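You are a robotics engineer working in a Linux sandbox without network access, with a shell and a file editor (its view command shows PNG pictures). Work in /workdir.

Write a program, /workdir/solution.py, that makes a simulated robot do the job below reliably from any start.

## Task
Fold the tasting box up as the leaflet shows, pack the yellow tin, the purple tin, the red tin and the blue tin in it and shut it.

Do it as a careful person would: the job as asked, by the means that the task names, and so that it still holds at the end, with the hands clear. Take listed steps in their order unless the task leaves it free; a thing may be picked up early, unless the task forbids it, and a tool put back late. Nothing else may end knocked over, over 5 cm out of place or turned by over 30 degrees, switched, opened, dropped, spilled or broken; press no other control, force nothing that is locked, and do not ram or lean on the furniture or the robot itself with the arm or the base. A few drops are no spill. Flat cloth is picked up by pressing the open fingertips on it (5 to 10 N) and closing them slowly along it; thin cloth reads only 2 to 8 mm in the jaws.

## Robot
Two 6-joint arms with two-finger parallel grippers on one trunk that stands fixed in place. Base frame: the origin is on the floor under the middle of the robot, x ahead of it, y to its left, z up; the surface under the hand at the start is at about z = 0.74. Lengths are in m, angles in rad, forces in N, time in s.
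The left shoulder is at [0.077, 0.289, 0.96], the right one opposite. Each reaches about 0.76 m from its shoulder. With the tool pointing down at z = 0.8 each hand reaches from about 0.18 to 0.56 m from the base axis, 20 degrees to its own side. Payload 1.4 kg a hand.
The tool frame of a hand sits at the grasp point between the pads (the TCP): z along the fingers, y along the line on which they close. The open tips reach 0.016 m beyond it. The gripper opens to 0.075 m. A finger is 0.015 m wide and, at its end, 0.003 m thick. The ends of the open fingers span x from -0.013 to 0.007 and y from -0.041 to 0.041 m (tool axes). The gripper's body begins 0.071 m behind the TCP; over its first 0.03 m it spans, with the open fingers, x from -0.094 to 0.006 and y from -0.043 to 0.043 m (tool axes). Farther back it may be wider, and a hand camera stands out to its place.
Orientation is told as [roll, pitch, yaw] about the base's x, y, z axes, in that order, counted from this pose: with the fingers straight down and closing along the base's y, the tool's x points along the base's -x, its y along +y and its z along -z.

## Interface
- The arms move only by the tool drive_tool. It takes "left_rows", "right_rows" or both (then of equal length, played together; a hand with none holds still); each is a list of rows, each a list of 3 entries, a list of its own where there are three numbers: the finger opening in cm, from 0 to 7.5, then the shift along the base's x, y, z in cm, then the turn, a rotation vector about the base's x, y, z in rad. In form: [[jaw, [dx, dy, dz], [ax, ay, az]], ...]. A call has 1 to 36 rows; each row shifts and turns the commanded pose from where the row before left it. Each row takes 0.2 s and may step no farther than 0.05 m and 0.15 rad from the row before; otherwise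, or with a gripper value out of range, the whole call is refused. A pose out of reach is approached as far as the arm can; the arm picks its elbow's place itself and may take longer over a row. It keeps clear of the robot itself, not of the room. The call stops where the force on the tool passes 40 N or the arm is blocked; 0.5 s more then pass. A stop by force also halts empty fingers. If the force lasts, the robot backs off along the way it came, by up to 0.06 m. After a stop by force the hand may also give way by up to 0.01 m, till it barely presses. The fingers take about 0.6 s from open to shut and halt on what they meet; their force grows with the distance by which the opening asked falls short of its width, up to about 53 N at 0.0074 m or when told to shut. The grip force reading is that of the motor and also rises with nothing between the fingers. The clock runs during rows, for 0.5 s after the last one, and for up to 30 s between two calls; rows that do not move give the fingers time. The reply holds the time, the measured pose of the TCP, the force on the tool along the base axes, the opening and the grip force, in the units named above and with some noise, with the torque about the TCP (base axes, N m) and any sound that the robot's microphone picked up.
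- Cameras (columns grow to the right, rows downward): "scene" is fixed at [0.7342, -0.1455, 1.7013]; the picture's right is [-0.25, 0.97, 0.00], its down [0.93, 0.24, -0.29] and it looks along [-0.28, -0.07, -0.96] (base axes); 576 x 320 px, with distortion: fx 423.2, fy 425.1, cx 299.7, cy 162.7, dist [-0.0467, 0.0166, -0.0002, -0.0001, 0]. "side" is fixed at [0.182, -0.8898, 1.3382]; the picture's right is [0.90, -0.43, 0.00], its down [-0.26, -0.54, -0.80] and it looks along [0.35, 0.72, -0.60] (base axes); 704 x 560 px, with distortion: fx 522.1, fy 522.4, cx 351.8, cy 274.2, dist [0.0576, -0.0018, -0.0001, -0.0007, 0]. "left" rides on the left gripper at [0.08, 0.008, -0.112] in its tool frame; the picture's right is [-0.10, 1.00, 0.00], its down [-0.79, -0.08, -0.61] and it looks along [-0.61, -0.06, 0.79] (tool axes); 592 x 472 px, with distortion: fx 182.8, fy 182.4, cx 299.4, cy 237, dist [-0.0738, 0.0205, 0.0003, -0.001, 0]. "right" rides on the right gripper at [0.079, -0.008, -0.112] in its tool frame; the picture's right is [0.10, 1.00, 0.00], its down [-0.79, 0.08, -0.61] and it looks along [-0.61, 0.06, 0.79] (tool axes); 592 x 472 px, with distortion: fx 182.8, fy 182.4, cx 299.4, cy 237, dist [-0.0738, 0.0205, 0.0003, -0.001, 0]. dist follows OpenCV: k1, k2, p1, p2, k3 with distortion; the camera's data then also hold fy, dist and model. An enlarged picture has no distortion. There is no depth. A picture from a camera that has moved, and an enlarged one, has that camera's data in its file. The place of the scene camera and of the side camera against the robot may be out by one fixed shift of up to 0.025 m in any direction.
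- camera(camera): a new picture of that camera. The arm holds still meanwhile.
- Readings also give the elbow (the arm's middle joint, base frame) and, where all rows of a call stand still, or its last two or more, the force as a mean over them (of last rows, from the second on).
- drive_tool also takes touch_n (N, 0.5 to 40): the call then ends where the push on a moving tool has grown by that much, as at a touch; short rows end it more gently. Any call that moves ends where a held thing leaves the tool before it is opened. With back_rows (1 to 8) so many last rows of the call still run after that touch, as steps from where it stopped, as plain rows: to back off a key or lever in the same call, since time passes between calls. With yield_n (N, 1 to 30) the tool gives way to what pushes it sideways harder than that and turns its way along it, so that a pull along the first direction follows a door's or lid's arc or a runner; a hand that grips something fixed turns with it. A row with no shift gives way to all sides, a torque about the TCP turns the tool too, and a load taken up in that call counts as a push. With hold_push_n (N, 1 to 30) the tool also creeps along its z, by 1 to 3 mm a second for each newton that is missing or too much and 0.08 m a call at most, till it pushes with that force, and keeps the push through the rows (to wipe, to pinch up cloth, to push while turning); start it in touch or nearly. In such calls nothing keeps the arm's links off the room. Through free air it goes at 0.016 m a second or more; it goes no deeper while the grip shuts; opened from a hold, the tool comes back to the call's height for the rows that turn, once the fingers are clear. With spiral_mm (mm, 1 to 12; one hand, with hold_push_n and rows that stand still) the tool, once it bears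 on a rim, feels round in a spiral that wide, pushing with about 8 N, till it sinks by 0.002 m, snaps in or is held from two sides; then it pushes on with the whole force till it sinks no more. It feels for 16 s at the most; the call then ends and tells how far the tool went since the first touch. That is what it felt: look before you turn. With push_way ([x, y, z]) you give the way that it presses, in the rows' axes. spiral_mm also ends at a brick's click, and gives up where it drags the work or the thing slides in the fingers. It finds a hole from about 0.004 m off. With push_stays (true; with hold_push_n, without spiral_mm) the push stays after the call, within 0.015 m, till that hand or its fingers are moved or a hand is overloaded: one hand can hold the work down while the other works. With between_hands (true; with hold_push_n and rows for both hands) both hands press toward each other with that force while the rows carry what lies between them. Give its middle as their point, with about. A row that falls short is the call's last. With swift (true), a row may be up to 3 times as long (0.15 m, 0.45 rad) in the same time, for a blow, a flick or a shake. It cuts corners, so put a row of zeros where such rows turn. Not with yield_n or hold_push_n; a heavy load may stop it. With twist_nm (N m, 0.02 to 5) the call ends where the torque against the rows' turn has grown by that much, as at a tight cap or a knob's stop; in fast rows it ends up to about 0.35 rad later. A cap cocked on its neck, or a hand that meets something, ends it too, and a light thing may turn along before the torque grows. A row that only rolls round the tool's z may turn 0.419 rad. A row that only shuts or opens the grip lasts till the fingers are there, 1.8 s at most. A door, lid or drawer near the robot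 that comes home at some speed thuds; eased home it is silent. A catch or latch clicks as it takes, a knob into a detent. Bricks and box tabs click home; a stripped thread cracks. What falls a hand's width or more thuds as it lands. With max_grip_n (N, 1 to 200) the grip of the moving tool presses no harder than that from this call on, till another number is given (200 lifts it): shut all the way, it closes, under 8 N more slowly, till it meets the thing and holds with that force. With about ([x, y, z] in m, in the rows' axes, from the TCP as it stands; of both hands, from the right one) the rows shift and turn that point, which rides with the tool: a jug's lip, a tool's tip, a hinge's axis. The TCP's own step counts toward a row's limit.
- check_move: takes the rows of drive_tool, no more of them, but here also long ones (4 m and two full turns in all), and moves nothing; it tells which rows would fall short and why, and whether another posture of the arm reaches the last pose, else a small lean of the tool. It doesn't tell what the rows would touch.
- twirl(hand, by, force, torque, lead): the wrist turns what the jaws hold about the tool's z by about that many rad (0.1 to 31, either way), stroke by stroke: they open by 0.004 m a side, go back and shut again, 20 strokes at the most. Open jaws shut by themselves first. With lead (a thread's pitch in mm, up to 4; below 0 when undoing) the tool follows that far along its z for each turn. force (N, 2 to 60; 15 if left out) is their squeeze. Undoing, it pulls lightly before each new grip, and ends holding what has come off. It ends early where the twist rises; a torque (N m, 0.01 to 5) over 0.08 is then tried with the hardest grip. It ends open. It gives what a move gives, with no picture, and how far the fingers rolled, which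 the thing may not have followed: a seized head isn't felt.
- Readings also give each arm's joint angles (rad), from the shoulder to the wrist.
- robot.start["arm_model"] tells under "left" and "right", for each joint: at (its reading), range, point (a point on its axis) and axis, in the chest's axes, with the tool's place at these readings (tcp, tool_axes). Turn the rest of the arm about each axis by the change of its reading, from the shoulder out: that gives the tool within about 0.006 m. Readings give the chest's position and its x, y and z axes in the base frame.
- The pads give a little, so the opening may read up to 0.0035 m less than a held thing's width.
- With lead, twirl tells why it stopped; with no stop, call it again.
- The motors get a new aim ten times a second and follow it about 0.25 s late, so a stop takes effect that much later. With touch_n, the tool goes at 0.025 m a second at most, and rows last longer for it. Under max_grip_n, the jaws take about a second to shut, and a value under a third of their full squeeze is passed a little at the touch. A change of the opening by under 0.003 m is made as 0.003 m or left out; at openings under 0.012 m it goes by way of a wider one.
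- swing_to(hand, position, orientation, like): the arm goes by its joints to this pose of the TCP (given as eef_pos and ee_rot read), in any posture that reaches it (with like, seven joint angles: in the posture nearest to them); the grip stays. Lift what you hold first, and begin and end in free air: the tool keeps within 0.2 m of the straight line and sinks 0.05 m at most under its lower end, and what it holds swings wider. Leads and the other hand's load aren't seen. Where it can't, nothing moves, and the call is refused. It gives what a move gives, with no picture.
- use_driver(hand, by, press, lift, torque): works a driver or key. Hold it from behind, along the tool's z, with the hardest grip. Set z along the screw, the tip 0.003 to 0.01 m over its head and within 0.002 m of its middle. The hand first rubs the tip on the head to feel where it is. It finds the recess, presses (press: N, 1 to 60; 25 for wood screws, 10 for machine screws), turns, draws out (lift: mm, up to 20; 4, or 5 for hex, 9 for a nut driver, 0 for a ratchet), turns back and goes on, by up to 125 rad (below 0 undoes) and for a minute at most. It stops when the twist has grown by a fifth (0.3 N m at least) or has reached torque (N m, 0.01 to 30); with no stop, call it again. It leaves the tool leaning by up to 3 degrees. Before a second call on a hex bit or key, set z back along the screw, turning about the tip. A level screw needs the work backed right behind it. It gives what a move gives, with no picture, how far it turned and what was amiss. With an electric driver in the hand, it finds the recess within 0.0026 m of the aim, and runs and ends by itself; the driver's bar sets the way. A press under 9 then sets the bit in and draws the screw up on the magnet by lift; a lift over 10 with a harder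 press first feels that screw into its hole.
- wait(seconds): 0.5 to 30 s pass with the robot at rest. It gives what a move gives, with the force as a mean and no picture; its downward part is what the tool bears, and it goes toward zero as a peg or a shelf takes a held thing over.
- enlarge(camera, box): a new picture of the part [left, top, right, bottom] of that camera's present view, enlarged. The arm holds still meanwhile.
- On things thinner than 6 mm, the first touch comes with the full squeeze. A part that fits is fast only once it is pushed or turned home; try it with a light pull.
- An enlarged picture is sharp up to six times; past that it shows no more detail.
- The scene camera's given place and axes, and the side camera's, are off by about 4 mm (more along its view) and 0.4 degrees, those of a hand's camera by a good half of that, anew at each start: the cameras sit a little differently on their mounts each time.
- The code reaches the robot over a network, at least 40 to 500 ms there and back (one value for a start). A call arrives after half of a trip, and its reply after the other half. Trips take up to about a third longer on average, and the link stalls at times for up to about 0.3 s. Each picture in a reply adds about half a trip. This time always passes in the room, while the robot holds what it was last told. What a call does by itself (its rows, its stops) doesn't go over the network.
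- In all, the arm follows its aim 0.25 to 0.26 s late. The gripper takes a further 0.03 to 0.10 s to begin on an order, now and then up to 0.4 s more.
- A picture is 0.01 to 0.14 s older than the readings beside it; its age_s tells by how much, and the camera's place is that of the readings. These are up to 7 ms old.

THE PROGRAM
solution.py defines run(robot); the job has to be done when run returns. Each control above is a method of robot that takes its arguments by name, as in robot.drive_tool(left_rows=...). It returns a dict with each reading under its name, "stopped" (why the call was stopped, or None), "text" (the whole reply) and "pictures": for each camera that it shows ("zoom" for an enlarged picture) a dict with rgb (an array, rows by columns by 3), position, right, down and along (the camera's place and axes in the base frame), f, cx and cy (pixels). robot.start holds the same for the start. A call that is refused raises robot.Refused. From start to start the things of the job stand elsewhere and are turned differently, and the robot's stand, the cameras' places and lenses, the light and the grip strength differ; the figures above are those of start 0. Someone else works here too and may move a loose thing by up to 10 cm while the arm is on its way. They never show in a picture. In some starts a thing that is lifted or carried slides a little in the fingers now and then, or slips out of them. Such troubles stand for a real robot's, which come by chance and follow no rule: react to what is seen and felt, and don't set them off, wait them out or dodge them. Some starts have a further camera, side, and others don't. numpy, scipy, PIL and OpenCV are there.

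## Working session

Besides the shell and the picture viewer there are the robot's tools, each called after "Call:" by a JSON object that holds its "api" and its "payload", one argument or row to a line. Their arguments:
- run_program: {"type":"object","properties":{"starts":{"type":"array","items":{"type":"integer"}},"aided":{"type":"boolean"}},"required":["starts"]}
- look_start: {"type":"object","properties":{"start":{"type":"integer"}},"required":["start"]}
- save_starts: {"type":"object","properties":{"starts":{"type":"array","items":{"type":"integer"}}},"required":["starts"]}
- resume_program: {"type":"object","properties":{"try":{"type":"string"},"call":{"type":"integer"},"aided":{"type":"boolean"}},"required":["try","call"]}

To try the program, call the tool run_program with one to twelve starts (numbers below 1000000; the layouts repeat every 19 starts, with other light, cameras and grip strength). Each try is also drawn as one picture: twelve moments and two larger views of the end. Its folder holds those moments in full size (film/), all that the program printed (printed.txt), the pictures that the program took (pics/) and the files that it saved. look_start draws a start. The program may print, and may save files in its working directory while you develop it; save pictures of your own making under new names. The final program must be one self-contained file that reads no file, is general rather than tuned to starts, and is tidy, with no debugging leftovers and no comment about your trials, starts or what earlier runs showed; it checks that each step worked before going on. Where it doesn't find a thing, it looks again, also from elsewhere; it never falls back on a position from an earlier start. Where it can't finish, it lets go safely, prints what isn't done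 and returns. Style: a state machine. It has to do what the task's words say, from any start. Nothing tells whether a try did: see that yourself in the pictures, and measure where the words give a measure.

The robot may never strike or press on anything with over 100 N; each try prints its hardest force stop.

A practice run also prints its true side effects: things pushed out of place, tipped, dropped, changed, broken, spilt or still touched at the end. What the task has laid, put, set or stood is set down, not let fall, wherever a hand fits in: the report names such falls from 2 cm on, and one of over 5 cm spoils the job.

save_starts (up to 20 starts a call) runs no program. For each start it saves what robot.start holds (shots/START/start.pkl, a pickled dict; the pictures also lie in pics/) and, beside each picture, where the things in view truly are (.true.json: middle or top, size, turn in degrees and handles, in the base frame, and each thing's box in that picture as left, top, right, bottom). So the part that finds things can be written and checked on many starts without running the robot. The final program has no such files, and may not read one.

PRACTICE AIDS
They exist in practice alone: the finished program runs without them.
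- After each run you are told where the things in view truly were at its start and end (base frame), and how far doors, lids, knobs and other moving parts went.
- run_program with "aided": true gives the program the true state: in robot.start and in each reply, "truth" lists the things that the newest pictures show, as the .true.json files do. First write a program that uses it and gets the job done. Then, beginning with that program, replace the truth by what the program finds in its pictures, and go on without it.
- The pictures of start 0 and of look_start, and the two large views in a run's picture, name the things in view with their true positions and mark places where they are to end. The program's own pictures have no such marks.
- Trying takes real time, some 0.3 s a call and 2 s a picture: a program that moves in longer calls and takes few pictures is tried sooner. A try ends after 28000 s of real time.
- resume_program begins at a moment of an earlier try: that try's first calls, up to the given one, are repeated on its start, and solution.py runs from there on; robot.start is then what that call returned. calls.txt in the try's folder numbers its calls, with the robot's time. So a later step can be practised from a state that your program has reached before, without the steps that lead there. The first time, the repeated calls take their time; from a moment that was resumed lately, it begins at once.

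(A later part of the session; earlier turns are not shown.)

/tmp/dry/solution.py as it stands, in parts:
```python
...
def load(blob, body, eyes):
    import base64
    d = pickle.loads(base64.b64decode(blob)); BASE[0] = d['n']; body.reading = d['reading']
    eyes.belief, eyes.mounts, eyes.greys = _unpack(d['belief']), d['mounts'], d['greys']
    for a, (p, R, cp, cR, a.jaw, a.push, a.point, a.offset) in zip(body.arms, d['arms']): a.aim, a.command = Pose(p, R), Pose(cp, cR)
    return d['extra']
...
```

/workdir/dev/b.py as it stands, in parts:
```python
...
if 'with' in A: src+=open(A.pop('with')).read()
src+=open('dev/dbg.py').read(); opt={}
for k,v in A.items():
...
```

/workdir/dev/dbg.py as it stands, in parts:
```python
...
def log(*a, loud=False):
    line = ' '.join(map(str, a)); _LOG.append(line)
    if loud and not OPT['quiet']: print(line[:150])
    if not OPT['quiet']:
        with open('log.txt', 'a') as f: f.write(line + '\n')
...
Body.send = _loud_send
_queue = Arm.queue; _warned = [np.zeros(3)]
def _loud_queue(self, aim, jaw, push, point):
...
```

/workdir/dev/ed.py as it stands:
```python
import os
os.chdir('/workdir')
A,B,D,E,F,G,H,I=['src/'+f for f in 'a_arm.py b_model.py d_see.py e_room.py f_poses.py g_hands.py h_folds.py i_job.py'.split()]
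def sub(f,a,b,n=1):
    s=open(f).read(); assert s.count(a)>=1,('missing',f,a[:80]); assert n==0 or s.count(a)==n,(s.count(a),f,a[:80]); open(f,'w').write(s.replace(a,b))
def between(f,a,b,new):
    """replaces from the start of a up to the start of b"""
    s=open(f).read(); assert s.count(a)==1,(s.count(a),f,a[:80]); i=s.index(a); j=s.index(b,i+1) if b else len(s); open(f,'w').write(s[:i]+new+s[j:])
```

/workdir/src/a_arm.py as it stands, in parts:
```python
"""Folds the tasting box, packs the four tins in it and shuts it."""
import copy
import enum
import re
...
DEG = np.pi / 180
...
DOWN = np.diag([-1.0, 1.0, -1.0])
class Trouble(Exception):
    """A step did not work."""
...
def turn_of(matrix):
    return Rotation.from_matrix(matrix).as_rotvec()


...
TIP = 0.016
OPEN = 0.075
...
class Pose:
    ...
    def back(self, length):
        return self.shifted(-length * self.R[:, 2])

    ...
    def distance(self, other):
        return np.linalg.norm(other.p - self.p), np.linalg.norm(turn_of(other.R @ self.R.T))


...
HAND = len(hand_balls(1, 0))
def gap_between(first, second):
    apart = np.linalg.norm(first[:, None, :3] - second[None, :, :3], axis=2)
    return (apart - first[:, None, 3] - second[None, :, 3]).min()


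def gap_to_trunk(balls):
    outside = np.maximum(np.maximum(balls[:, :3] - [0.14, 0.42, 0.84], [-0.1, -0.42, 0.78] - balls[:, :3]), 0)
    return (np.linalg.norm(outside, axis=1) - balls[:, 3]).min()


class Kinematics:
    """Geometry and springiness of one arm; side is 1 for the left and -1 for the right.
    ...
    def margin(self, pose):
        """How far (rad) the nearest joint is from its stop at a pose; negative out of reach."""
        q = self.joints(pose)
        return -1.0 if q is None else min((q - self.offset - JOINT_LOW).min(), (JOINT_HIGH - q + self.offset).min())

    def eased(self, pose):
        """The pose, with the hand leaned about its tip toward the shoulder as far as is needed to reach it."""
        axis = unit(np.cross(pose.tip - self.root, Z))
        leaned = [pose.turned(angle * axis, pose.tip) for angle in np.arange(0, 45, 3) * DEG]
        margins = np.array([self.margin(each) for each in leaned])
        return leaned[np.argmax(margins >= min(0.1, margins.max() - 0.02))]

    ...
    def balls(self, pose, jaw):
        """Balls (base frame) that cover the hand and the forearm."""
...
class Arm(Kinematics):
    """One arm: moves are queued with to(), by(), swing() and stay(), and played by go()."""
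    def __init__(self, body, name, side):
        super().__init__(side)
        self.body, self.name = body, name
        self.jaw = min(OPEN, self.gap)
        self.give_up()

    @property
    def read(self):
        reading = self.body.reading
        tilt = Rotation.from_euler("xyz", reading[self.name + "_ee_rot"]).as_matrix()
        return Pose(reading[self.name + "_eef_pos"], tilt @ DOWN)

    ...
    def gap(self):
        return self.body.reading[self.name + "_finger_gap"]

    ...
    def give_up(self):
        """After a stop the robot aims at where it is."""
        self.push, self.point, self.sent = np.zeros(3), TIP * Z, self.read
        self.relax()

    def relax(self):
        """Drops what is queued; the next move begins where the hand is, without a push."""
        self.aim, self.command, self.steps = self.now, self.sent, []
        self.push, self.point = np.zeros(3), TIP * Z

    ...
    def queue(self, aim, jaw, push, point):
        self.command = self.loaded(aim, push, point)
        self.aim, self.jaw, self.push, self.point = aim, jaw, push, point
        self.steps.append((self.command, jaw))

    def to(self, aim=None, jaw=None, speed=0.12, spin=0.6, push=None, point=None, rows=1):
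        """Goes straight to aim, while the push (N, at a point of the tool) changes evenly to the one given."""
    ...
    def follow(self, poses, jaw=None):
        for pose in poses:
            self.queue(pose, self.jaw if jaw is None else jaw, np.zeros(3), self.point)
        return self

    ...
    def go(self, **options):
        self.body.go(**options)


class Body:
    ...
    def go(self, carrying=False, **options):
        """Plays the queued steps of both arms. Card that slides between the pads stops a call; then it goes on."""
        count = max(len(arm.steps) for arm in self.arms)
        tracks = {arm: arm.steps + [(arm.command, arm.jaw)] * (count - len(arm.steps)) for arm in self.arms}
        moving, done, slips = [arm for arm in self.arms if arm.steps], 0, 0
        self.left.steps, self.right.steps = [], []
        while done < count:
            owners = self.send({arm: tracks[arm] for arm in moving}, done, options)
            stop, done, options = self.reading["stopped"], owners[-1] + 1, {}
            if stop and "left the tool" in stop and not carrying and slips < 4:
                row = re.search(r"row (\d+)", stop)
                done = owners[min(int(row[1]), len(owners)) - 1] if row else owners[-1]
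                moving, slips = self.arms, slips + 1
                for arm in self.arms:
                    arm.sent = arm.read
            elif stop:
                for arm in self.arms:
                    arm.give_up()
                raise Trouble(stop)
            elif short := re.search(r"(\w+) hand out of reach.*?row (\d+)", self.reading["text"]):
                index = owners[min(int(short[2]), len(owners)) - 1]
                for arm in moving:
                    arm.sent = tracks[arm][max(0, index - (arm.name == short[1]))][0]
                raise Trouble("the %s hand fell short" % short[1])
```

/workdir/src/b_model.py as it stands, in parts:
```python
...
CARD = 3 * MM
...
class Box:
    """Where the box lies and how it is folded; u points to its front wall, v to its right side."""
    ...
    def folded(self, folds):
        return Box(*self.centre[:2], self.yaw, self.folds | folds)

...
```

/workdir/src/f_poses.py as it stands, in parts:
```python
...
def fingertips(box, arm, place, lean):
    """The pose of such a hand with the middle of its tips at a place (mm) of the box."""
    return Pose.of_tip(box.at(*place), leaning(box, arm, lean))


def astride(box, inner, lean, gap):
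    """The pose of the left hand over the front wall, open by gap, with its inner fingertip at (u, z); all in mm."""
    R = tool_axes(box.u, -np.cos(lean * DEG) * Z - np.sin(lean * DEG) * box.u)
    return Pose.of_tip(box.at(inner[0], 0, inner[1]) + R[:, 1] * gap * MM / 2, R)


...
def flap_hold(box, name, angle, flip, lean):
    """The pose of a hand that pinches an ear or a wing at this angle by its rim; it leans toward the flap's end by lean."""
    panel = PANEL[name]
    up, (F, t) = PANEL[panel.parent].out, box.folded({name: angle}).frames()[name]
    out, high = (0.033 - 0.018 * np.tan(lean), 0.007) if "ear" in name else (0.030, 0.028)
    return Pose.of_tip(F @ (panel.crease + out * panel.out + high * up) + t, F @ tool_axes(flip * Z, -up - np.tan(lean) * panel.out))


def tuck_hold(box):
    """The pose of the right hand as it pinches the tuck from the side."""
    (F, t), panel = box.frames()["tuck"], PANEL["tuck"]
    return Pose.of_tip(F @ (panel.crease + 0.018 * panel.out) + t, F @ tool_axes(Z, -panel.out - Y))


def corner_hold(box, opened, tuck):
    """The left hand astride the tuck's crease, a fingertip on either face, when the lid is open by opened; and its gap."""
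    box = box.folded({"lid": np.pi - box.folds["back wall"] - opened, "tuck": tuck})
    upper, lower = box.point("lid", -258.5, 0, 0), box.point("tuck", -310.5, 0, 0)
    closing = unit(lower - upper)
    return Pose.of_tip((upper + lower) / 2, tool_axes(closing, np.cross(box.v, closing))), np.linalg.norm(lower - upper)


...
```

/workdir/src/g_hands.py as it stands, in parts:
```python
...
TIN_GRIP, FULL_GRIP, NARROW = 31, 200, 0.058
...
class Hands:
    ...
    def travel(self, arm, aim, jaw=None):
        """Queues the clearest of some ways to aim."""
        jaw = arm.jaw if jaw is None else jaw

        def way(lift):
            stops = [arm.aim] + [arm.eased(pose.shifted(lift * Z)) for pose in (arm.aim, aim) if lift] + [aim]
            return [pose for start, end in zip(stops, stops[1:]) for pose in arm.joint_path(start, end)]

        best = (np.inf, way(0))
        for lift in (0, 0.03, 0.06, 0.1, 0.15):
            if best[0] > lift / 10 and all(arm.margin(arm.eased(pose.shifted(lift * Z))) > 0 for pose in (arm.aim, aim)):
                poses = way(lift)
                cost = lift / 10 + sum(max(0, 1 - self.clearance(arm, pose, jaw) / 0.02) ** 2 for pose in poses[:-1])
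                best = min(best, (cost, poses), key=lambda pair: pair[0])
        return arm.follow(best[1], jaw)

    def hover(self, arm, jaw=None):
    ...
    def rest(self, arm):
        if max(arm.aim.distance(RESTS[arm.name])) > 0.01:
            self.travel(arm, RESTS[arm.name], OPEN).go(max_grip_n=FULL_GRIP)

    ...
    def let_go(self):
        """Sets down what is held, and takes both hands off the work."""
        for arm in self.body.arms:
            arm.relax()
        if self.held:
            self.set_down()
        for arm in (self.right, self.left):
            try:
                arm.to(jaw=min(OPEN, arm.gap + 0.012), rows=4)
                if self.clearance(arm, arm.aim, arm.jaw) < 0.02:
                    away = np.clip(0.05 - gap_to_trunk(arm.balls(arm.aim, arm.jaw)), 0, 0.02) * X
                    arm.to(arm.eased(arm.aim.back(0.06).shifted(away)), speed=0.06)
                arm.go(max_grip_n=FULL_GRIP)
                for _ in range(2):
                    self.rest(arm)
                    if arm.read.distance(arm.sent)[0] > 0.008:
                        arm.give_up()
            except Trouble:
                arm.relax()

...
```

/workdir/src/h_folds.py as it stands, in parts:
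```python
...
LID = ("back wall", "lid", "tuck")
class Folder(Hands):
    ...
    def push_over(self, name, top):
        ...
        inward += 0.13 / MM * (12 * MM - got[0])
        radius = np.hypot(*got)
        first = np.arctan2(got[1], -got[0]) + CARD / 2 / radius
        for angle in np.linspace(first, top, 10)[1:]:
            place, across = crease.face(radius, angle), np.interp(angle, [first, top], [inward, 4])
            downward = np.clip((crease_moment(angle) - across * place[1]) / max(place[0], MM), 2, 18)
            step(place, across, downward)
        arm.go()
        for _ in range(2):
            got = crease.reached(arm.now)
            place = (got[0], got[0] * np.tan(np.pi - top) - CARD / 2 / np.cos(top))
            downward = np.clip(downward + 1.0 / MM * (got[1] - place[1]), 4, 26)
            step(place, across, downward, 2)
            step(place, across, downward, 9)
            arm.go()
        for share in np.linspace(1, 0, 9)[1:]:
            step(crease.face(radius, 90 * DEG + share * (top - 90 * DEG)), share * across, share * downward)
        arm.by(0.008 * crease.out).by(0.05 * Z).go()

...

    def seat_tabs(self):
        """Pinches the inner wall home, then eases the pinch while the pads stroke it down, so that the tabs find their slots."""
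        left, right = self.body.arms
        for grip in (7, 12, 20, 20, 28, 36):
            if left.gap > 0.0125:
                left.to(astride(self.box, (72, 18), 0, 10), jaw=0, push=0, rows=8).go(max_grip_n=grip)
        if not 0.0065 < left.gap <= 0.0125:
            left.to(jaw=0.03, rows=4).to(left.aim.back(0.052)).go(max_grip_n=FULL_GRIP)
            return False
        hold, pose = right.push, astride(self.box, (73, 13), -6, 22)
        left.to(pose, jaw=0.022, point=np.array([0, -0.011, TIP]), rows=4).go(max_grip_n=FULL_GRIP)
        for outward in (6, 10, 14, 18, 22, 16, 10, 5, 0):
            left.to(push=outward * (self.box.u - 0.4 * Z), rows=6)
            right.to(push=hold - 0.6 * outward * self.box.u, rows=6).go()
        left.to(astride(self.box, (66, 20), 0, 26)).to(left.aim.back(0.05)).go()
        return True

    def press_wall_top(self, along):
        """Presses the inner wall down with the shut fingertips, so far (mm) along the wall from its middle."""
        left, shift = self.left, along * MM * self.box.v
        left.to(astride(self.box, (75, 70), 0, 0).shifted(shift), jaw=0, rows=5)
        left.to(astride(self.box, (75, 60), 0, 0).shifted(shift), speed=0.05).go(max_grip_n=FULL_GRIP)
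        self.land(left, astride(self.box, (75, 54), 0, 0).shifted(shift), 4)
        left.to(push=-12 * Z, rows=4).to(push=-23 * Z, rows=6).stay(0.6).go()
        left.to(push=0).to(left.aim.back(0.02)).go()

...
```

```bash
cd /workdir && python3 - <<'E'
exec(open('/workdir/dev/ed.py').read())
between(H,'''    def seat_tabs(self):''','''    def press_wall_top''','''    def seat_tabs(self):
        """Pinches the inner wall home; then the inner finger alone bears out and down on it till the tabs sink in their slots."""
        left, right, box = self.left, self.right, self.box
        for grip in (12, 22, 30, 40):
            if left.gap > 0.0115:
                left.to(astride(box, (72, 18), 0, 10), jaw=0, push=0, rows=8).go(max_grip_n=grip)
        home, clicks, hold = 0.0065 < left.gap < 0.0125, self.body.clicks, right.push
        left.to(astride(box, (73, 14), -6, 22), jaw=0.022, point=np.array([0, -0.011, TIP]), rows=4).go(max_grip_n=FULL_GRIP)
        for outward in (8, 13, 17, 20, 22, 10, 0) if home else ():
            if outward == 0 or self.body.clicks < clicks + 2:
                left.to(push=outward * (box.u - 0.45 * Z), rows=8)
                right.to(push=hold - 0.6 * outward * box.u, rows=8).go()
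        left.to(astride(box, (66, 20), 0, 26)).to(left.aim.back(0.05)).go()
        return home

''')
sub(A,'''        self.jaw = min(OPEN, self.gap)
        self.give_up()
''','''        self.jaw, self.sent, self.astray, self.afloat = min(OPEN, self.gap), self.read, False, True
        self.push, self.point = np.zeros(3), TIP * Z
        self.relax()
''')
sub(A,'''        self.push, self.point, self.sent = np.zeros(3), TIP * Z, self.read
        self.relax()
''','''        self.push, self.point, self.sent, self.astray = np.zeros(3), TIP * Z, self.read, True
        self.relax()

    def regain(self):
        """After a stop the robot's aim is known only roughly; in free air it is given anew."""
        body, angles = self.body, Rotation.from_matrix(self.sent.R @ DOWN).as_euler("xyz")
        with contextlib.suppress(body.robot.Refused):
            body.reading = body.robot.swing_to(hand=self.name, position=self.sent.p.tolist(), orientation=angles.tolist(),
                                               like=list(body.reading[self.name + "_joint angles"]))
            self.astray = bool(body.reading["stopped"])
''')
sub(A,'''        self.aim, self.jaw, self.push, self.point = aim, jaw, push, point
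        self.steps.append''','''        self.aim, self.jaw, self.push, self.point, self.afloat = aim, jaw, push, point, False
        self.steps.append''')
sub(A,'''                for arm in self.arms:
                    arm.sent = arm.read
''','''                for arm in self.arms:
                    arm.sent, arm.astray = arm.read, True
''')
sub(A,'''                    arm.sent = tracks[arm][max(0, index - (arm.name == short[1]))][0]
                raise Trouble("the %s hand fell short" % short[1])''','''                    arm.sent, arm.astray = tracks[arm][max(0, index - (arm.name == short[1]))][0], True
                raise Trouble("the %s hand fell short" % short[1])
        for arm in self.arms:
            if arm.astray and arm.afloat:
                arm.regain()''')
sub(A,'import copy\n','import contextlib\nimport copy\n')
sub(G,'''        return arm.follow(best[1], jaw)
''','''        arm.follow(best[1], jaw).afloat = True
        return arm
''')
sub(G,'''                for _ in range(2):
                    self.rest(arm)
                    if arm.read.distance(arm.sent)[0] > 0.008:
                        arm.give_up()
''','''                self.rest(arm)
''')
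sub('dev/dbg.py','''_queue = Arm.queue;''','''_regain = Arm.regain
def _loud_regain(self):
    a = (self.read.p - self.sent.p) * 1000; _regain(self); log('   regain', self.name[0], a, (self.read.p - self.sent.p) * 1000, turn_of(self.read.R @ self.sent.R.T), self.astray, 't%.0f' % self.body.reading['t'])
Arm.regain = _loud_regain
Arm.astray = Arm.afloat = False
_queue = Arm.queue;''')
E
for s in 7 11; do echo "--- $s"; sed -n '/== wings/,$p' runs/055_start$s/log.txt | cut -c1-170 | head -32; done
```

```text
--- 7
== wings t592.3 cpu 31
 594 rest<slide R g75.1/0 at -366,24,155 P 0,0,0 F 1,2,-1 off -8,-1,-9
 600 slide L g8.9/39 at 75,-1,38 P 0,0,-1 F -0,-1,1 off -2,-2,-1
 601 slide L g8.9/38 at 75,-1,38 P 0,0,-10 F 1,3,9 off -0,-0,-1
 603 watch_lid R g75.1/0 at -290,-6,223 P 0,0,0 F 1,-3,-0 off -10,-6,-7
  look53 r q0.81 0.359 0.056 76 err -4 3 0 
 607 fold_wing R g59.9/0 at -219,-122,155 P 0,0,0 F -1,0,1 off -10,-5,-5
  look54 r q0.77 0.357 0.056 76 err -6 3 -0 
 610 fold_wing R g59.9/0 at -196,-112,116 P 0,0,0 F -1,0,1 off -9,-5,-6
 613 swing_flap<fold_wing R g2.2/54 at -190,-110,117 P 0,0,0 F 1,2,-0 off -3,-3,-4
 623 swing_flap<fold_wing R g1.9/54 at -182,-49,118 P 0,0,0 F 1,0,1 off -5,1,-9
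 628 fold_wing R g30.0/0 at -196,-79,211 P 0,0,0 F -0,1,-1 off -7,-2,-11
  look55 r q0.59 0.357 0.055 76 err -6 3 0 t=8~1/-3 lw=87~1/90
 633 fold_wing R g60.2/0 at -227,106,145 P 0,0,0 F -2,0,-0 off -5,-1,-5
  look56 r q0.73 0.356 0.054 76 err -7 2 0 
   * t636 right hand out of reach, approached as far as the arm can: row 5 (row 5: the arm would meet the robot's body; 
 636 fold_wing R g60.2/0 at -207,105,113 P 0,0,0 F -1,-0,1 off -10,-3,1
TROUBLE wings t636 ['fold_wing', 'go', 'go']: the right hand fell short
!! let_go r [ 0.206 -0.122  0.853] {'trunk': -1}
   * t637 right hand out of reach, approached as far as the arm can: row 1 (row 1: the arm would meet the robot's body; 
 637 let_go R g72.1/0 at -204,103,116 P 0,0,0 F 1,0,0 off 35,18,-45
 639 let_go L g20.8/0 at 84,-18,91 P 0,0,0 F -0,0,-1 off -1,1,-7
 642 rest<let_go L g74.5/0 at 219,137,160 P 0,0,0 F 0,1,-1 off 1,-4,-4
  look57 s q0.96 0.358 0.054 76 err -5 2 -0 bw=16~4/14 l=36~4/40 t=-0~3/-3 rw=-5~4/0 lw=93~3/90
  look58 l q0.93 0.360 0.052 76 err -3 0 -0 bw=15~1/14 l=38~2/40
  look59 r q0.77 0.359 0.053 76 err -4 1 -0 
== wings t641.6 cpu 35
 646 hold_front L g29.7/0 at 79,2,78 P 0,0,0 F 1,5,-0 off 1,2,-0
  look60 l q0.82 0.359 0.054 76 err -4 2 -0 
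 650 hold_front L g8.9/36 at 79,-1,37 P 0,0,0 F -1,-1,0 off 1,-1,-2
 651 hold_front L g8.9/36 at 78,-0,36 P 0,0,-10 F 1,5,10 off -1,0,-3
 654 fold_wing R g59.9/0 at -229,107,145 P 0,0,0 F -1,-1,1 off -0,-0,1
--- 11
== wings t653.4 cpu 34
 656 rest<slide R g75.0/0 at -360,48,156 P 0,0,0 F -0,-2,0 off -5,-2,-8
 662 slide L g8.8/37 at 77,2,41 P 0,0,-1 F -0,-1,1 off -1,2,2
 663 slide L g8.8/37 at 77,3,41 P 0,0,-10 F -0,0,10 off 0,1,2
 666 watch_lid R g75.0/0 at -287,-4,222 P 0,0,0 F 1,-3,1 off -7,-4,-8
  look57 r q0.80 0.353 0.059 76 err 2 -1 0 
 670 fold_wing R g60.1/0 at -216,-119,157 P 0,0,0 F 0,1,0 off -9,-2,-5
  look58 r q0.80 0.354 0.057 76 err 3 -3 -0 
 673 fold_wing R g60.1/0 at -194,-110,119 P 0,0,0 F -0,-1,1 off -8,-3,-5
 677 swing_flap<fold_wing R g2.2/53 at -188,-110,121 P 0,0,0 F 0,1,0 off -2,-2,-3
 687 swing_flap<fold_wing R g2.2/54 at -179,-49,122 P 0,0,0 F -0,-0,1 off -4,1,-7
 693 fold_wing R g30.1/0 at -191,-78,215 P 0,0,0 F 0,-1,-1 off -5,-2,-9
  look59 r q0.73 0.355 0.058 76 err 3 -1 -1 t=42~2/-3 lw=87~1/91
 698 fold_wing R g60.3/0 at -219,106,155 P 0,0,0 F -0,-1,1 off -5,-1,-3
  look60 r q0.68 0.352 0.056 76 err 0 -3 -1 
   * t702 right hand out of reach, approached as far as the arm can: row 5 (row 5: the arm would meet the robot's body; 
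 702 fold_wing R g60.3/0 at -198,105,119 P 0,0,0 F -1,-1,3 off -8,-2,-0
TROUBLE wings t702 ['fold_wing', 'go', 'go']: the right hand fell short
!! let_go r [ 0.213 -0.137  0.9  ] {'joint': -1}
   * t703 right hand out of reach, approached as far as the arm can: row 1 (row 1: the arm would meet the robot's body; 
 703 let_go R g72.2/0 at -198,105,118 P 0,0,0 F -1,1,0 off 29,20,-50
 706 let_go L g20.9/0 at 85,-17,98 P 0,0,0 F 0,4,1 off -0,1,-2
 708 rest<let_go L g75.0/0 at 216,136,167 P 0,0,0 F 1,-2,1 off -0,-4,3
  look61 s q0.85 0.354 0.059 76 err 2 0 -1 bw=14~6/15 l=38~6/38 t=-0~3/-3 rw=-0~5/0 lw=91~4/91
  look62 l q0.94 0.357 0.055 76 err 5 -4 -1 bw=16~1/15 l=38~2/38 rw=0~5/0 lw=92~1/91
  look63 r q0.75 0.355 0.055 75 err 3 -4 -2 rw=-2~1/0
== wings t708.4 cpu 38
 714 hold_front L g29.7/0 at 80,3,80 P 0,0,0 F 1,3,0 off 2,3,2
  look64 l q0.80 0.354 0.056 75 err 2 -3 -2 
 720 hold_front L g8.8/38 at 79,-0,42 P 0,0,0 F 0,-1,0 off 1,-0,3
 721 hold_front L g8.8/38 at 79,0,42 P 0,0,-10 F 0,4,10 off 0,1,3
 724 fold_wing R g60.3/0 at -229,107,145 P 0,0,0 F -2,2,1 off -0,-0,0
```

```bash
cd /workdir && for s in 7 11; do echo "--- $s"; sed -n '/== wings/,$p' runs/055_start$s/log.txt | cut -c1-210 | tail -n +33 | head -34; done; sed -n '/== lid/,/== wings/p' runs/055_start7/log.txt | cut -c1-150
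```

```text
--- 7
  look61 r q0.82 0.360 0.055 76 err -3 1 -0 
   * t656 right hand out of reach, approached as far as the arm can: row 5 (row 5: the arm would meet the robot's body; 
 656 fold_wing R g59.9/0 at -208,108,116 P 0,0,0 F -1,-0,0 off -6,0,8
TROUBLE wings t656 ['fold_wing', 'go', 'go']: the right hand fell short
 659 let_go R g72.1/0 at -242,89,162 P 0,0,0 F 1,1,-1 off -3,1,-2
 667 rest<let_go R g75.1/0 at -495,-64,167 P 0,0,0 F -1,-2,1 off -1,-0,3
 669 let_go L g20.8/0 at 82,-19,90 P 0,0,0 F 1,3,-2 off -1,1,-7
 672 rest<let_go L g74.8/0 at 216,143,161 P 0,0,0 F 0,-3,1 off 0,-4,-3
  look62 s q0.86 0.360 0.054 76 err -3 0 -0 bw=90~1/? l=84~2/39 t=115~13/-3 rw=73~35/? lw=130~22/90
  look63 l q0.53 0.361 0.055 76 err -2 1 -0 rw=99~3/?
  look64 r q0.23 0.361 0.055 76 err -2 1 -0 
== wings t671.6 cpu 38
 677 hold_front L g30.0/0 at 78,4,77 P 0,0,0 F 1,5,0 off -0,4,-1
  look65 l q0.61 0.362 0.056 75 err -1 2 -1 bw=90~1/14
 682 hold_front L g8.9/38 at 78,-1,38 P 0,0,0 F 0,-1,0 off 0,-1,-1
 683 hold_front L g8.9/38 at 78,-1,38 P 0,0,-10 F -0,3,10 off -0,0,-1
== tuck t682.9 cpu 39
 687 press_front L g0.0/42 at 74,-2,61 P 0,0,0 F 1,-2,-0 off -0,-2,-1
 690 land<press_front L g0.0/41 at 73,-2,48 P 0,0,-25 F -2,2,25 off -1,-2,1
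 694 fold_tuck R g59.9/0 at -262,43,183 P 0,0,0 F -0,-1,2 off -1,0,1
  look66 r q0.82 0.362 0.056 76 err -1 2 1 wt=90~0/95 iw=90~0/84 rw=98~1/0
 700 fold_tuck R g2.4/33 at -236,1,150 P 0,0,0 F 0,-1,0 off -2,1,1
!! fold_tuck r [ 0.3   -0.185  0.844] {'trunk': -1}
   * t705 right hand out of reach, approached as far as the arm can: row 24 (row 24: the arm would meet the robot's body
 705 fold_tuck R g2.4/34 at -249,1,100 P 0,0,0 F -1,0,1 off 1,1,5
TROUBLE tuck t705 ['fold_tuck', 'go', 'go']: the right hand fell short
 708 let_go R g14.3/0 at -221,24,141 P 0,0,0 F -4,-1,1 off -3,-0,7
 714 rest<let_go R g75.1/0 at -495,-62,169 P 0,0,0 F 0,2,-1 off 1,1,5
 717 let_go L g11.9/0 at 124,-23,86 P 0,0,0 F -1,3,0 off -1,-2,-1
 720 rest<let_go L g74.5/0 at 212,150,162 P 0,0,0 F 1,-3,2 off -1,0,-2
  look67 s q0.96 0.362 0.058 75 err -2 1 -0 bw=13~4/? l=35~4/39 t=48~3/47 rw=-6~3/? lw=92~2/90
  look68 l q0.94 0.364 0.057 75 err -0 -0 -0 bw=9~1/?
  look69 r q0.79 0.361 0.058 75 err -3 1 -0 
END TUCK t720 real 984 cpu 41 looks 69
--- 11
  look65 r q0.75 0.356 0.058 75 err 4 -3 -2 
!! fold_wing r [ 0.2   -0.11   0.849] {'trunk': -3}
   * t727 right hand out of reach, approached as far as the arm can: row 4 (row 4: the arm would meet the robot's body; 
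 727 fold_wing R g60.3/0 at -215,109,128 P 0,0,0 F -1,-0,0 off -13,2,19
TROUBLE wings t727 ['fold_wing', 'go', 'go']: the right hand fell short
 730 let_go R g72.2/0 at -249,91,172 P 0,0,0 F 1,1,-1 off -3,1,-3
 737 rest<let_go R g75.0/0 at -496,-72,163 P 0,0,0 F 1,4,-1 off -0,1,-1
 740 let_go L g20.9/0 at 83,-18,99 P 0,0,0 F 0,0,-0 off -0,0,-3
 743 rest<let_go L g75.0/0 at 213,140,163 P 0,0,0 F 1,-2,1 off 0,-4,-1
  look66 s q0.90 0.356 0.059 76 err 4 -2 -1 bw=18~5/? l=33~6/38 t=-0~3/-3 rw=-1~4/? lw=92~4/?
  look67 l q0.94 0.357 0.057 76 err 5 -4 -1 bw=16~1/? rw=0~4/? lw=92~2/?
  look68 r q0.80 0.355 0.057 75 err 3 -4 -2 rw=0~2/?
== wings t742.7 cpu 41
 748 hold_front L g29.9/0 at 80,3,80 P 0,0,0 F 1,4,0 off 2,3,2
  look69 l q0.80 0.356 0.059 75 err 4 -2 -2 
 753 hold_front L g8.8/37 at 78,-1,41 P 0,0,0 F 0,-1,0 off 0,-1,2
 754 hold_front L g8.8/36 at 77,0,40 P 0,0,-10 F 1,4,10 off -1,1,1
 762 fold_wing R g60.1/0 at -229,108,147 P 0,0,0 F 1,0,2 off -2,0,2
  look70 r q0.78 0.355 0.058 75 err 3 -4 -2 
   * t765 right hand out of reach, approached as far as the arm can: row 4 (row 4: the arm would meet the robot's body; 
 765 fold_wing R g60.1/0 at -213,108,126 P 0,0,0 F -2,-0,1 off -13,1,16
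TROUBLE wings t765 ['fold_wing', 'go', 'go']: the right hand fell short
 768 let_go R g71.9/0 at -247,89,170 P 0,0,0 F 0,0,-1 off -3,0,-3
 775 rest<let_go R g75.0/0 at -498,-73,163 P 0,0,0 F -0,2,-0 off -2,0,-1
 778 let_go L g20.9/0 at 82,-18,97 P 0,0,0 F -0,1,-1 off -2,2,-3
 780 rest<let_go L g74.6/0 at 213,139,165 P 0,0,0 F -0,0,1 off 0,-4,1
  look71 s q0.90 0.356 0.060 76 err 4 -2 -1 bw=18~5/? l=34~6/37 t=-0~3/-3 rw=0~4/? lw=94~4/?
  look72 l q0.92 0.358 0.058 76 err 6 -4 -1 bw=16~1/? l=36~2/37 rw=1~4/? lw=91~2/?
  look73 r q0.81 0.356 0.057 75 err 4 -5 -2 rw=1~3/?
END WINGS t780 real 1043 cpu 43 looks 73
== lid t538.7 cpu 29
 541 hold_front L g30.2/0 at 76,3,73 P 0,0,0 F 3,3,-1 off -2,3,-5
  look49 l q0.78 0.365 -0.085 84 err -6 4 1 
 545 hold_front L g8.9/38 at 77,-0,39 P 0,0,0 F 0,-0,1 off -1,-0,-0
 546 hold_front L g8.9/38 at 77,-0,38 P 0,0,-10 F -0,-1,10 off 0,-0,-1
 548 lift_flap R g75.1/0 at -311,-3,63 P 0,0,0 F 0,4,-0 off -9,-3,-6
  look50 r q0.93 0.364 -0.087 84 err -7 3 1 
 550 meet_edge R g71.0/0 at -309,-4,3 P 0,0,0 F -0,-1,1 off -8,-4,-6
 552 land<meet_edge R g71.0/0 at -308,-3,0 P 0,0,-24 F -2,1,32 off -11,-3,0
 554 meet_edge R g56.2/2 at -302,-3,-1 P 0,0,-24 F 1,-0,29 off -2,-3,1
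 555 meet_edge R g55.6/16 at -302,-3,-1 P 0,0,-24 F -0,0,31 off -3,-3,1
 565 lift_flap R g38.6/13 at -302,-2,15 P 0,0,-24 F 2,1,27 off -10,-2,2
 568 lift_flap R g74.5/0 at -311,-1,47 P 0,0,0 F 0,1,-1 off -8,-1,-9
 568 lift_flap R g74.5/0 at -310,-0,59 P 0,0,0 F 1,-1,-0 off -8,-0,-9
  look51 r q0.92 0.365 -0.088 83 err -6 2 0 t=21~2/19
 572 raise_lid R g0.0/42 at -349,0,7 P 0,0,0 F 2,1,0 off -6,0,-6
 573 land<raise_lid R g0.0/41 at -348,-1,1 P 0,0,-2 F -5,-2,3 off -7,-1,-1
 586 raise_lid R g0.0/42 at -73,-2,91 P 2,0,-1 F -1,1,-1 off -7,-2,-10
 591 raise_lid R g0.0/42 at -307,-3,143 P 0,0,0 F 3,3,0 off -7,-3,-7
 592 watch_lid R g75.1/0 at -289,-2,221 P 0,0,0 F -0,-1,-1 off -9,-2,-9
  look52 r q0.88 0.365 -0.087 84 err -6 3 1 bw=20~1/? l=41~1/? t=20~1/22
== wings t592.3 cpu 31
```

```bash
cd /workdir && cat dev/dry.py | head -70; ls dev
```

```text
# dry.py n n n: the whole job without contact or vision; tells of poses out of reach and near collisions
import sys,glob,os,pickle,time
exec(''.join(open(f).read() for f in sorted(glob.glob('/workdir/src/*.py')))+open('/workdir/dev/dbg.py').read())
os.makedirs('/tmp/dry',exist_ok=True); os.chdir('/tmp/dry'); OPT['quiet']=True
LAY=pickle.load(open('/workdir/dev/layouts.pkl','rb'))
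class Fake:
    class Refused(Exception): pass
    def __init__(s,n):
        s.start={k:v for k,v in pickle.load(open(f'/workdir/shots/{n}/start.pkl','rb')).items() if k!='pictures'}; s.s=dict(s.start); s.n=0; s.grip=0
    def drive_tool(s,left_rows=None,right_rows=None,**k):
        s.s=dict(s.s); s.n+=1; w=_where(); s.s['text']='heard: click, click' if 'press_wall_top' in w else ''
        for h,rows in(('left',left_rows),('right',right_rows)):
            if not rows: continue
            assert len(rows)<=36
            for j,d,a in rows: assert 0<=j<=7.5 and np.linalg.norm(d)<=5 and np.linalg.norm(a)<=0.15,(j,d,a)
            arm=getattr(J[0].body,h); q=arm.joints(arm.aim); P=arm.pose(q-arm.offset-JOINT_FLEX*(arm.torques(q,arm.aim,HAND_WEIGHT,HAND_MIDDLE)-arm.torques(q,arm.aim,arm.push,arm.point)))
            least=0.047 if w in('pick','carry') else 0.009 if w in('roll_front','hold_front','slide') else 0.003
            s.s[h+'_eef_pos']=P.p.tolist(); s.s[h+'_ee_rot']=Rotation.from_matrix(P.R@DOWN).as_euler('xyz').tolist(); s.s[h+'_finger_gap']=max(j/100,least); s.s[h+'_grip_force']=30 if j==0 or w=='meet_edge' else 0; n=len(rows)
        s.s['t']+=0.2*n+0.8
        return s.s
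def _look(self,*a): self.count=getattr(self,'count',0)+1; self.seen=None; return True
Eyes.look=_look; Eyes.view=lambda s,a=None:_look(s); Eyes.follow_tins=lambda s:0
Eyes.spot_tins=lambda s,v,c,l=0:{k:s.tins[k] for k in c}
def _survey(self):
    self.eyes.belief.box=Box(*LAY[N][4]); self.tins.update({c:np.array([*p,TABLE]) for c,p in zip(np.roll(list(TINS),N),LAY[N][5])})
    T=self.table=Table.__new__(Table); T.near,T.left,T.leaflet,T.behind=LAY[N][:4]
    for arm,place in zip(self.body.arms,SURVEYS[0]): self.travel(arm,Pose(place,DOWN),OPEN).go()
    self.berths=plan_berths(self.body,T); return State.RIGHT_SIDE
Job.survey=_survey
_carry=Hands.carry
def _c(self,colour,goal,height):
    m=self.plan_carry(colour,goal()); log('carry',colour[0],self.tins[colour][:2],goal()[:2],'m%.1f lean %.0f yaw %.0f %.0f'%(m[0],*np.array(m[1:])/DEG)); _carry(self,colour,goal,height)
Hands.carry=_c
for N in map(int,sys.argv[1:]):
    _LOG.clear(); print('---',N); OPT['tries']=0
    run(Fake(N)); open(f'dry{N}.txt','w').write('\n'.join(_LOG))
    seen=set()
    for l in _LOG:
        key=tuple(l.split()[:2]) if l.startswith('!!') else l
        if l.startswith(('!!','TROUBLE','END')) and key not in seen or l.startswith('carry') and float(l.split(' m')[1].split()[0])<0.3: print(l[:140])
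        seen.add(key)
    print('   carries',sum(l.startswith('carry') for l in _LOG),'drags',sum(' drag ' in l for l in _LOG)//5)
b.py
b.sh
dbg.py
dry.py
e1.py
e2.py
e3.py
e4.py
e5.py
e6.py
e7.py
e8.py
e9.py
ed.py
f1.py
f2.py
f3.py
f4.py
feas1.py
feas2.py
feas3.py
feas4.py
fitcol.py
fitk.py
fw.sh
g1.py
g2.py
geo.py
k1.py
k2.py
kerr.pkl
kin0.py
last.sh
lay.png
lay.py
layouts.pkl
lib0.py
looks.py
m.png
mk.sh
mont.py
old
ov.py
ov1.png
ov2.png
ov2.py
ov3.png
p.sh
p1.py
p1a.py
p1b.py
rect.png
rect.py
rect_raw.png
res.py
s1.py
s2.py
show.sh
t1.py
t2.py
t3.py
top.py
v1.py
v2.py
v3.py
v4.py
v5.py
v6.py
v7.py
vlib.py
w1.py
w2.py
```

```bash
cd /workdir && grep -l check_move dev/*.py dev/old/* 2>/dev/null; cat dev/fitcol.py | head -40; grep -h -A1 "check_move" runs/*/printed.txt | head; grep -rh "would" runs/0[0-4]*/printed.txt | cut -c1-420 | awk 'NR%25==1' | head -8
```

```text
dev/e4.py
dev/p1.py
exec(open('dev/lib0.py').read())
import re
res=pickle.load(open('runs/012_start8/probe.pkl','rb'))
a=[];b=[]
for h,p,R,d,j,t,cmd,jaw in res:
    m=re.search(r'row (\d+): ([^;]*);',t)
    if not m or j>0: continue
    n=int(m.group(1)); sh=float(re.search(r'short by ([\d.]+)',t).group(1))
    Bs=[balls(h,p+d*k,R,0) for k in(n-2,n-1)]
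    if 'body' in m.group(2): a.append([round(beam_gap(*B)*1000) for B in Bs])
    elif 'other' in m.group(2): b.append([round(arm_gap(B,balls('left',*cmd['left'],0))*1000) for B in Bs])
print(a);print(b)
r t15 [ 0.2711 -0.0974  0.8091] err [  9.6 -12.2   8.9] F [-0.3, 0.1, 0.0] gap 0.0304 ["right hand out of reach, approached as far as the arm can: row 10 (row 10: the arm would meet the robot's body; short by 0.016 m and 0.07 rad)"]
```

```bash
cd /workdir && cat > dev/lb.py <<'E'
import sys,glob,pickle
exec(''.join(open(f).read() for f in sorted(glob.glob('/workdir/src/*.py'))))
L,R=Kinematics(1),Kinematics(-1)
def terms(arm,pose,jaw):
    m=arm.margin(pose)
    if m<-0.3: return np.array([m,0,0])
    b=arm.balls(pose,jaw); return np.array([m,gap_to_trunk(b[:HAND]),gap_between(b[:HAND],b[-5:])])
def ease(t): return min((t[0]-0.02)/0.2,(t[1]-0.032)/0.02,(t[2]-0.045)/0.02)
def worst(arm,poses): 
    T=np.array([terms(arm,p,j) for p,j in poses]).min(0); return ease(T),T
def wing(box,name,top=150):
    best=None
    for ahead in (0,15,30):
      for lean in (-12,0,12,24,36):
        for flip in (1,-1):
            P=[(flap_hold(box,name,a*DEG,flip,lean*DEG),0.003) for a in np.linspace(ahead,top,7)]
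            g=box.gap(R.balls(P[-1][0],CARD),['lid'])
            P+=[(P[0][0],0.04),(R.eased(P[0][0].back(0.06)),0.04)]
            e,T=worst(R,P); e=min(e,1+g/0.004)
            if best is None or e>best[0]: best=(e,T,ahead,lean,flip,g)
    return best
def tuck(box):
    first=np.array([box.folds[n] for n in LID]); top=np.array([*(first[:2]-11*DEG),104*DEG])
    return worst(R,[(tuck_hold(box.folded(dict(zip(LID,a)))),0.003) for a in np.linspace(first,top,6)]+[(tuck_hold(box),0.05)])
def rest(box):
    a=worst(R,[(fingertips(box,R,(u,0,z),58),0) for u,z in((-200,38),(-148,0),(-85,40))])
    b=worst(L,[(astride(box,(63,39),0,30),0.03),(astride(box,(74,47),50,0),0)]+[corner_hold(box.folded({'back wall':86*DEG}),o*DEG,t*DEG) for o,t in((28,55),(25,110),(11,105))])
    return a,b
if __name__=='__main__':
  for x,y,yaw in [(x,y,w) for x in (.355,.375,.395) for y in (.03,.06,.09) for w in (68,76,84)]:
    box=Box(x,y,yaw*DEG,{'back wall':15*DEG,'lid':38*DEG,'tuck':15*DEG})
    f=lambda r:'%5.1f(%.2f %2.0f %2.0f)'%(r[0],r[1][0],r[1][1]*1e3,min(99,r[1][2]*1e3))
    lw,rw=wing(box,'left wing'),wing(box,'right wing'); a,b=rest(box)
    print(x,y,yaw,'LW',f(lw),'%d,%d,%d'%lw[2:5],'RW',f(rw),'%d,%d,%d'%rw[2:5],'T',f(tuck(box)),'%.1f %.1f'%(a[0],b[0]))
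E
python3 dev/lb.py
```

```text
0.355 0.03 68 LW   2.0(0.43 112 99) 0,12,1 RW  -0.3(0.15 27 41) 30,-12,-1 T  -1.1(0.29 10 94) -1.8 2.1
0.355 0.03 76 LW   0.9(0.19 132 99) 0,12,1 RW   0.5(0.21 41 64) 30,0,-1 T  -1.1(0.27 10 98) 0.2 2.2
0.355 0.03 84 LW  -0.2(-0.01 139 99) 30,24,1 RW   1.0(0.23 51 67) 30,12,-1 T  -0.3(0.32 25 96) 2.3 2.3
0.355 0.06 68 LW   2.2(0.48 112 99) 0,12,1 RW  -0.3(0.19 27 63) 30,-12,-1 T  -1.1(0.26 10 99) -1.8 2.3
0.355 0.06 76 LW   1.4(0.30 132 99) 0,12,1 RW   0.5(0.18 44 67) 30,-12,-1 T  -1.1(0.32 10 99) 0.2 2.4
0.355 0.06 84 LW   0.3(0.09 155 99) 0,12,1 RW   1.0(0.27 51 91) 30,12,-1 T  -0.3(0.35 25 99) 2.3 2.5
0.355 0.09 68 LW   2.2(0.54 112 99) 0,12,1 RW  -0.3(0.25 27 87) 30,-12,-1 T  -1.1(0.16 10 99) -1.8 2.1
0.355 0.09 76 LW   1.9(0.39 132 99) 0,12,1 RW   0.5(0.28 44 87) 30,-12,-1 T  -1.1(0.38 10 99) 0.2 2.5
0.355 0.09 84 LW   0.8(0.18 155 99) 0,12,1 RW   1.3(0.29 58 99) 30,0,-1 T  -0.3(0.40 25 99) 2.3 2.6
0.375 0.03 68 LW   1.9(0.39 127 99) 0,12,1 RW   0.4(0.23 40 66) 30,0,-1 T  -1.1(0.31 10 99) -0.8 1.8
0.375 0.03 76 LW   0.7(0.17 148 99) 0,12,1 RW   1.1(0.25 54 78) 30,0,-1 T  -0.6(0.31 19 99) 1.2 2.0
0.375 0.03 84 LW  -0.3(-0.04 172 99) 0,12,1 RW   1.0(0.23 63 80) 30,12,-1 T   0.5(0.37 42 99) 2.5 2.1
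0.375 0.06 68 LW   2.2(0.49 127 99) 0,12,1 RW   0.4(0.29 40 86) 30,0,-1 T  -1.1(0.29 10 99) -0.8 2.1
0.375 0.06 76 LW   1.2(0.27 148 99) 0,12,1 RW   1.1(0.29 54 97) 30,0,-1 T  -0.6(0.35 19 99) 1.2 2.2
0.375 0.06 84 LW   0.2(0.06 172 99) 0,12,1 RW   1.5(0.31 63 99) 30,12,-1 T   0.5(0.40 42 99) 2.6 2.3
0.375 0.09 68 LW   2.2(0.58 127 99) 0,12,1 RW   0.4(0.37 40 99) 30,0,-1 T  -1.1(0.18 10 99) -0.8 1.7
0.375 0.09 76 LW   1.7(0.36 148 99) 0,12,1 RW   1.1(0.35 54 99) 30,0,-1 T  -0.6(0.42 19 99) 1.2 2.3
0.375 0.09 84 LW   0.6(0.15 172 99) 0,12,1 RW   1.5(0.37 63 99) 30,12,-1 T   0.5(0.45 42 99) 2.7 2.4
0.395 0.03 68 LW   1.7(0.36 142 99) 0,12,1 RW   1.0(0.26 53 82) 30,0,-1 T  -0.8(0.33 17 99) 0.2 1.6
0.395 0.03 76 LW   0.6(0.14 164 99) 0,12,1 RW   1.3(0.29 60 96) 30,12,-1 T   0.2(0.35 35 99) 2.2 1.7
0.395 0.03 84 LW  -0.4(-0.06 189 99) 0,12,1 RW   1.3(0.28 58 98) 30,24,-1 T   1.4(0.42 60 99) 2.5 1.8
0.395 0.06 68 LW   2.2(0.45 142 99) 0,12,1 RW   1.0(0.32 53 99) 30,0,-1 T  -0.8(0.32 17 99) 0.2 1.7
0.395 0.06 76 LW   1.1(0.24 164 99) 0,12,1 RW   1.4(0.35 60 99) 30,12,-1 T   0.2(0.40 35 99) 2.2 1.9
0.395 0.06 84 LW   0.1(0.04 189 99) 0,12,1 RW   1.5(0.32 75 99) 30,12,-1 T   1.4(0.46 60 99) 2.6 2.0
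0.395 0.09 68 LW   2.2(0.54 142 99) 0,12,1 RW   1.0(0.40 53 99) 30,0,-1 T  -0.8(0.21 17 99) 0.2 1.3
0.395 0.09 76 LW   1.5(0.32 164 99) 0,12,1 RW   1.4(0.43 60 99) 30,12,-1 T   0.2(0.46 35 99) 2.2 2.1
0.395 0.09 84 LW   0.5(0.12 189 99) 0,12,1 RW   2.0(0.42 75 99) 30,12,-1 T   1.4(0.49 60 99) 2.7 2.2
```

```bash
cd /workdir && cat src/e_room.py; python3 - <<'E'
import pickle,numpy as np
L=pickle.load(open('dev/layouts.pkl','rb')); np.set_printoptions(precision=2,suppress=True)
for n in range(19):
    l=np.array(L[n][2]); print(n,'%.2f %.2f'%L[n][:2],l.reshape(-1,l.shape[-1]).min(0)[:3],l.reshape(-1,l.shape[-1]).max(0)[:3], np.array(L[n][3]) if np.size(L[n][3])<4 else np.shape(L[n][3]))
E
```

```text
# ---------------------------------------------------------------- the table

class Table:
    """The table's near and left edges and the leaflet that stands on it, as views of the flat blank show them."""

    STEP = 5 * MM
    XS, YS = np.arange(0.1, 0.9, STEP), np.arange(-0.65, 0.62, STEP)
    GRID = np.stack(np.meshgrid(XS, YS, [TABLE], indexing="ij"), -1)[:, :, 0]

    def __init__(self, views, box, tins):
        blank = np.isfinite(box.hit(box.centre + Z, self.GRID.reshape(-1, 3))).reshape(self.GRID.shape[:2])
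        covered = cv2.dilate(blank.astype(np.uint8), np.ones((5, 5))) > 0
        for place in tins:
            covered |= np.linalg.norm(self.GRID - place, axis=2) < 0.045
        pixels = [view.project(self.GRID) for view in views]
        shown = np.array([view.shows(each) & ~covered for view, each in zip(views, pixels)])
        grey = np.array([sample(view.warmth, each) < 0.075 for view, each in zip(views, pixels)])
        self.near = self.edge(self.XS, grey, shown & (self.YS > -0.45) & (self.YS < 0.25), 0.15, box.centre[0] - 0.05)
        across = shown & ((self.XS > self.near + 0.02) & (self.XS < 0.65))[:, None]
        outermost = max(place[1] for place in tins) + TIN_RADIUS
        self.left = -self.edge(-self.YS[::-1], grey.swapaxes(1, 2)[:, ::-1], across.swapaxes(1, 2)[:, ::-1], -0.6, -outermost, -outermost)
        self.leaflet, self.behind = self.find_leaflet(sample(views[0].light, pixels[0]), grey[0], shown[0])

    @staticmethod
    def edge(places, grey, shown, first, last, otherwise=None):
        """The place between first and last where the table's grey begins."""
        both = shown[:, 8:] & shown[:, :-8]
        steps = np.sum(both * (grey[:, 8:] * 1.0 - grey[:, :-8]), axis=(0, 2)) / (both.sum(axis=(0, 2)) + 15)
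        steps = np.convolve(steps, np.ones(7) / 7, "same") * ((places[4:-4] > first) & (places[4:-4] < last))
        return places[4 + steps.argmax()] if steps.max() > 0.3 else otherwise or first

    def find_leaflet(self, light, grey, shown):
        """The middle of the leaflet's foot, which is a bright step beyond the table's grey, and the way behind it."""
        table = shown & grey & (light < np.median(light[shown & grey]) + 0.45)
        steps = np.zeros(light.shape, np.float32)
        steps[2:-2] = np.clip(light[4:] - light[:-4], 0, 0.35) / 0.35 * (table[:-4] & shown[4:])
        steps = cv2.GaussianBlur(steps, (0, 0), 1)
        middles = self.GRID[(self.XS > 0.42) & (self.XS < 0.8)][:, (self.YS > -0.42) & (self.YS < 0.03)].reshape(-1, 1, 3)
        best = (0.2, np.array([0.9, 0, TABLE]), X)
        for yaw in np.arange(-30, 31, 1.5) * DEG:
            line = middles + np.outer(np.linspace(-0.21, 0.21, 29), heading(yaw + np.pi / 2))
            scores = sample(steps, (line - self.GRID[0, 0])[..., 1::-1] / self.STEP).mean(axis=1) * (1.5 - middles[:, 0, 0])
            if scores.max() > best[0]:
                best = (scores.max(), middles[scores.argmax(), 0], heading(yaw))
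        return best[1:]

    def margin(self, points):
        """How far each point lies inside the edges."""
        return np.minimum(points[..., 0] - self.near, self.left - points[..., 1])

    def gap(self, balls):
        """The distance of each ball from the leaflet, which leans back from its foot."""
        behind, beside, over = ((balls[..., :3] - self.leaflet) @ np.array([self.behind, np.cross(Z, self.behind), Z]).T).T
        outside = np.array([np.sin(LEAFLET_LEAN) * over - np.cos(LEAFLET_LEAN) * behind, np.abs(beside) - 0.22, over - 0.27]).T
        return np.linalg.norm(np.maximum(outside, 0), axis=-1) + np.minimum(outside.max(axis=-1), 0) - balls[..., 3]


LEAFLET_LEAN = 22 * DEG
0 0.21 0.32 [ 0.62 -0.36  0.74] [ 0.62 -0.36  0.74] [1.   0.05 0.  ]
1 0.15 0.32 [ 0.53 -0.28  0.74] [ 0.53 -0.28  0.74] [1.   0.05 0.  ]
2 0.15 0.38 [ 0.52 -0.23  0.74] [ 0.52 -0.23  0.74] [0.98 0.18 0.  ]
3 0.15 0.44 [ 0.51 -0.16  0.74] [ 0.51 -0.16  0.74] [0.98 0.18 0.  ]
4 0.21 0.38 [ 0.64 -0.17  0.74] [ 0.64 -0.17  0.74] [0.99 0.13 0.  ]
5 0.15 0.38 [ 0.57 -0.23  0.74] [ 0.57 -0.23  0.74] [1. 0. 0.]
6 0.26 0.38 [ 0.7  -0.25  0.74] [ 0.7  -0.25  0.74] [ 0.99 -0.13  0.  ]
7 0.25 0.48 [ 0.61 -0.11  0.74] [ 0.61 -0.11  0.74] [1.   0.08 0.  ]
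8 0.30 0.33 [ 0.74 -0.23  0.74] [ 0.74 -0.23  0.74] [0.99 0.16 0.  ]
9 0.15 0.28 [ 0.6  -0.37  0.74] [ 0.6  -0.37  0.74] [1. 0. 0.]
10 0.21 0.28 [ 0.64 -0.37  0.74] [ 0.64 -0.37  0.74] [1. 0. 0.]
11 0.21 0.49 [ 0.63 -0.08  0.74] [ 0.63 -0.08  0.74] [0.99 0.13 0.  ]
12 0.25 0.48 [ 0.67 -0.18  0.74] [ 0.67 -0.18  0.74] [ 0.96 -0.28  0.  ]
13 0.15 0.43 [ 0.59 -0.22  0.74] [ 0.59 -0.22  0.74] [ 1.   -0.08  0.  ]
14 0.15 0.38 [ 0.54 -0.31  0.74] [ 0.54 -0.31  0.74] [ 0.97 -0.26  0.  ]
15 0.15 0.33 [ 0.55 -0.25  0.74] [ 0.55 -0.25  0.74] [ 0.99 -0.16  0.  ]
16 0.15 0.44 [ 0.55 -0.1   0.74] [ 0.55 -0.1   0.74] [ 0.99 -0.16  0.  ]
17 0.25 0.38 [ 0.69 -0.17  0.74] [ 0.69 -0.17  0.74] [ 1.   -0.08  0.  ]
18 0.15 0.44 [ 0.53 -0.11  0.74] [ 0.53 -0.11  0.74] [ 0.99 -0.1   0.  ]
```

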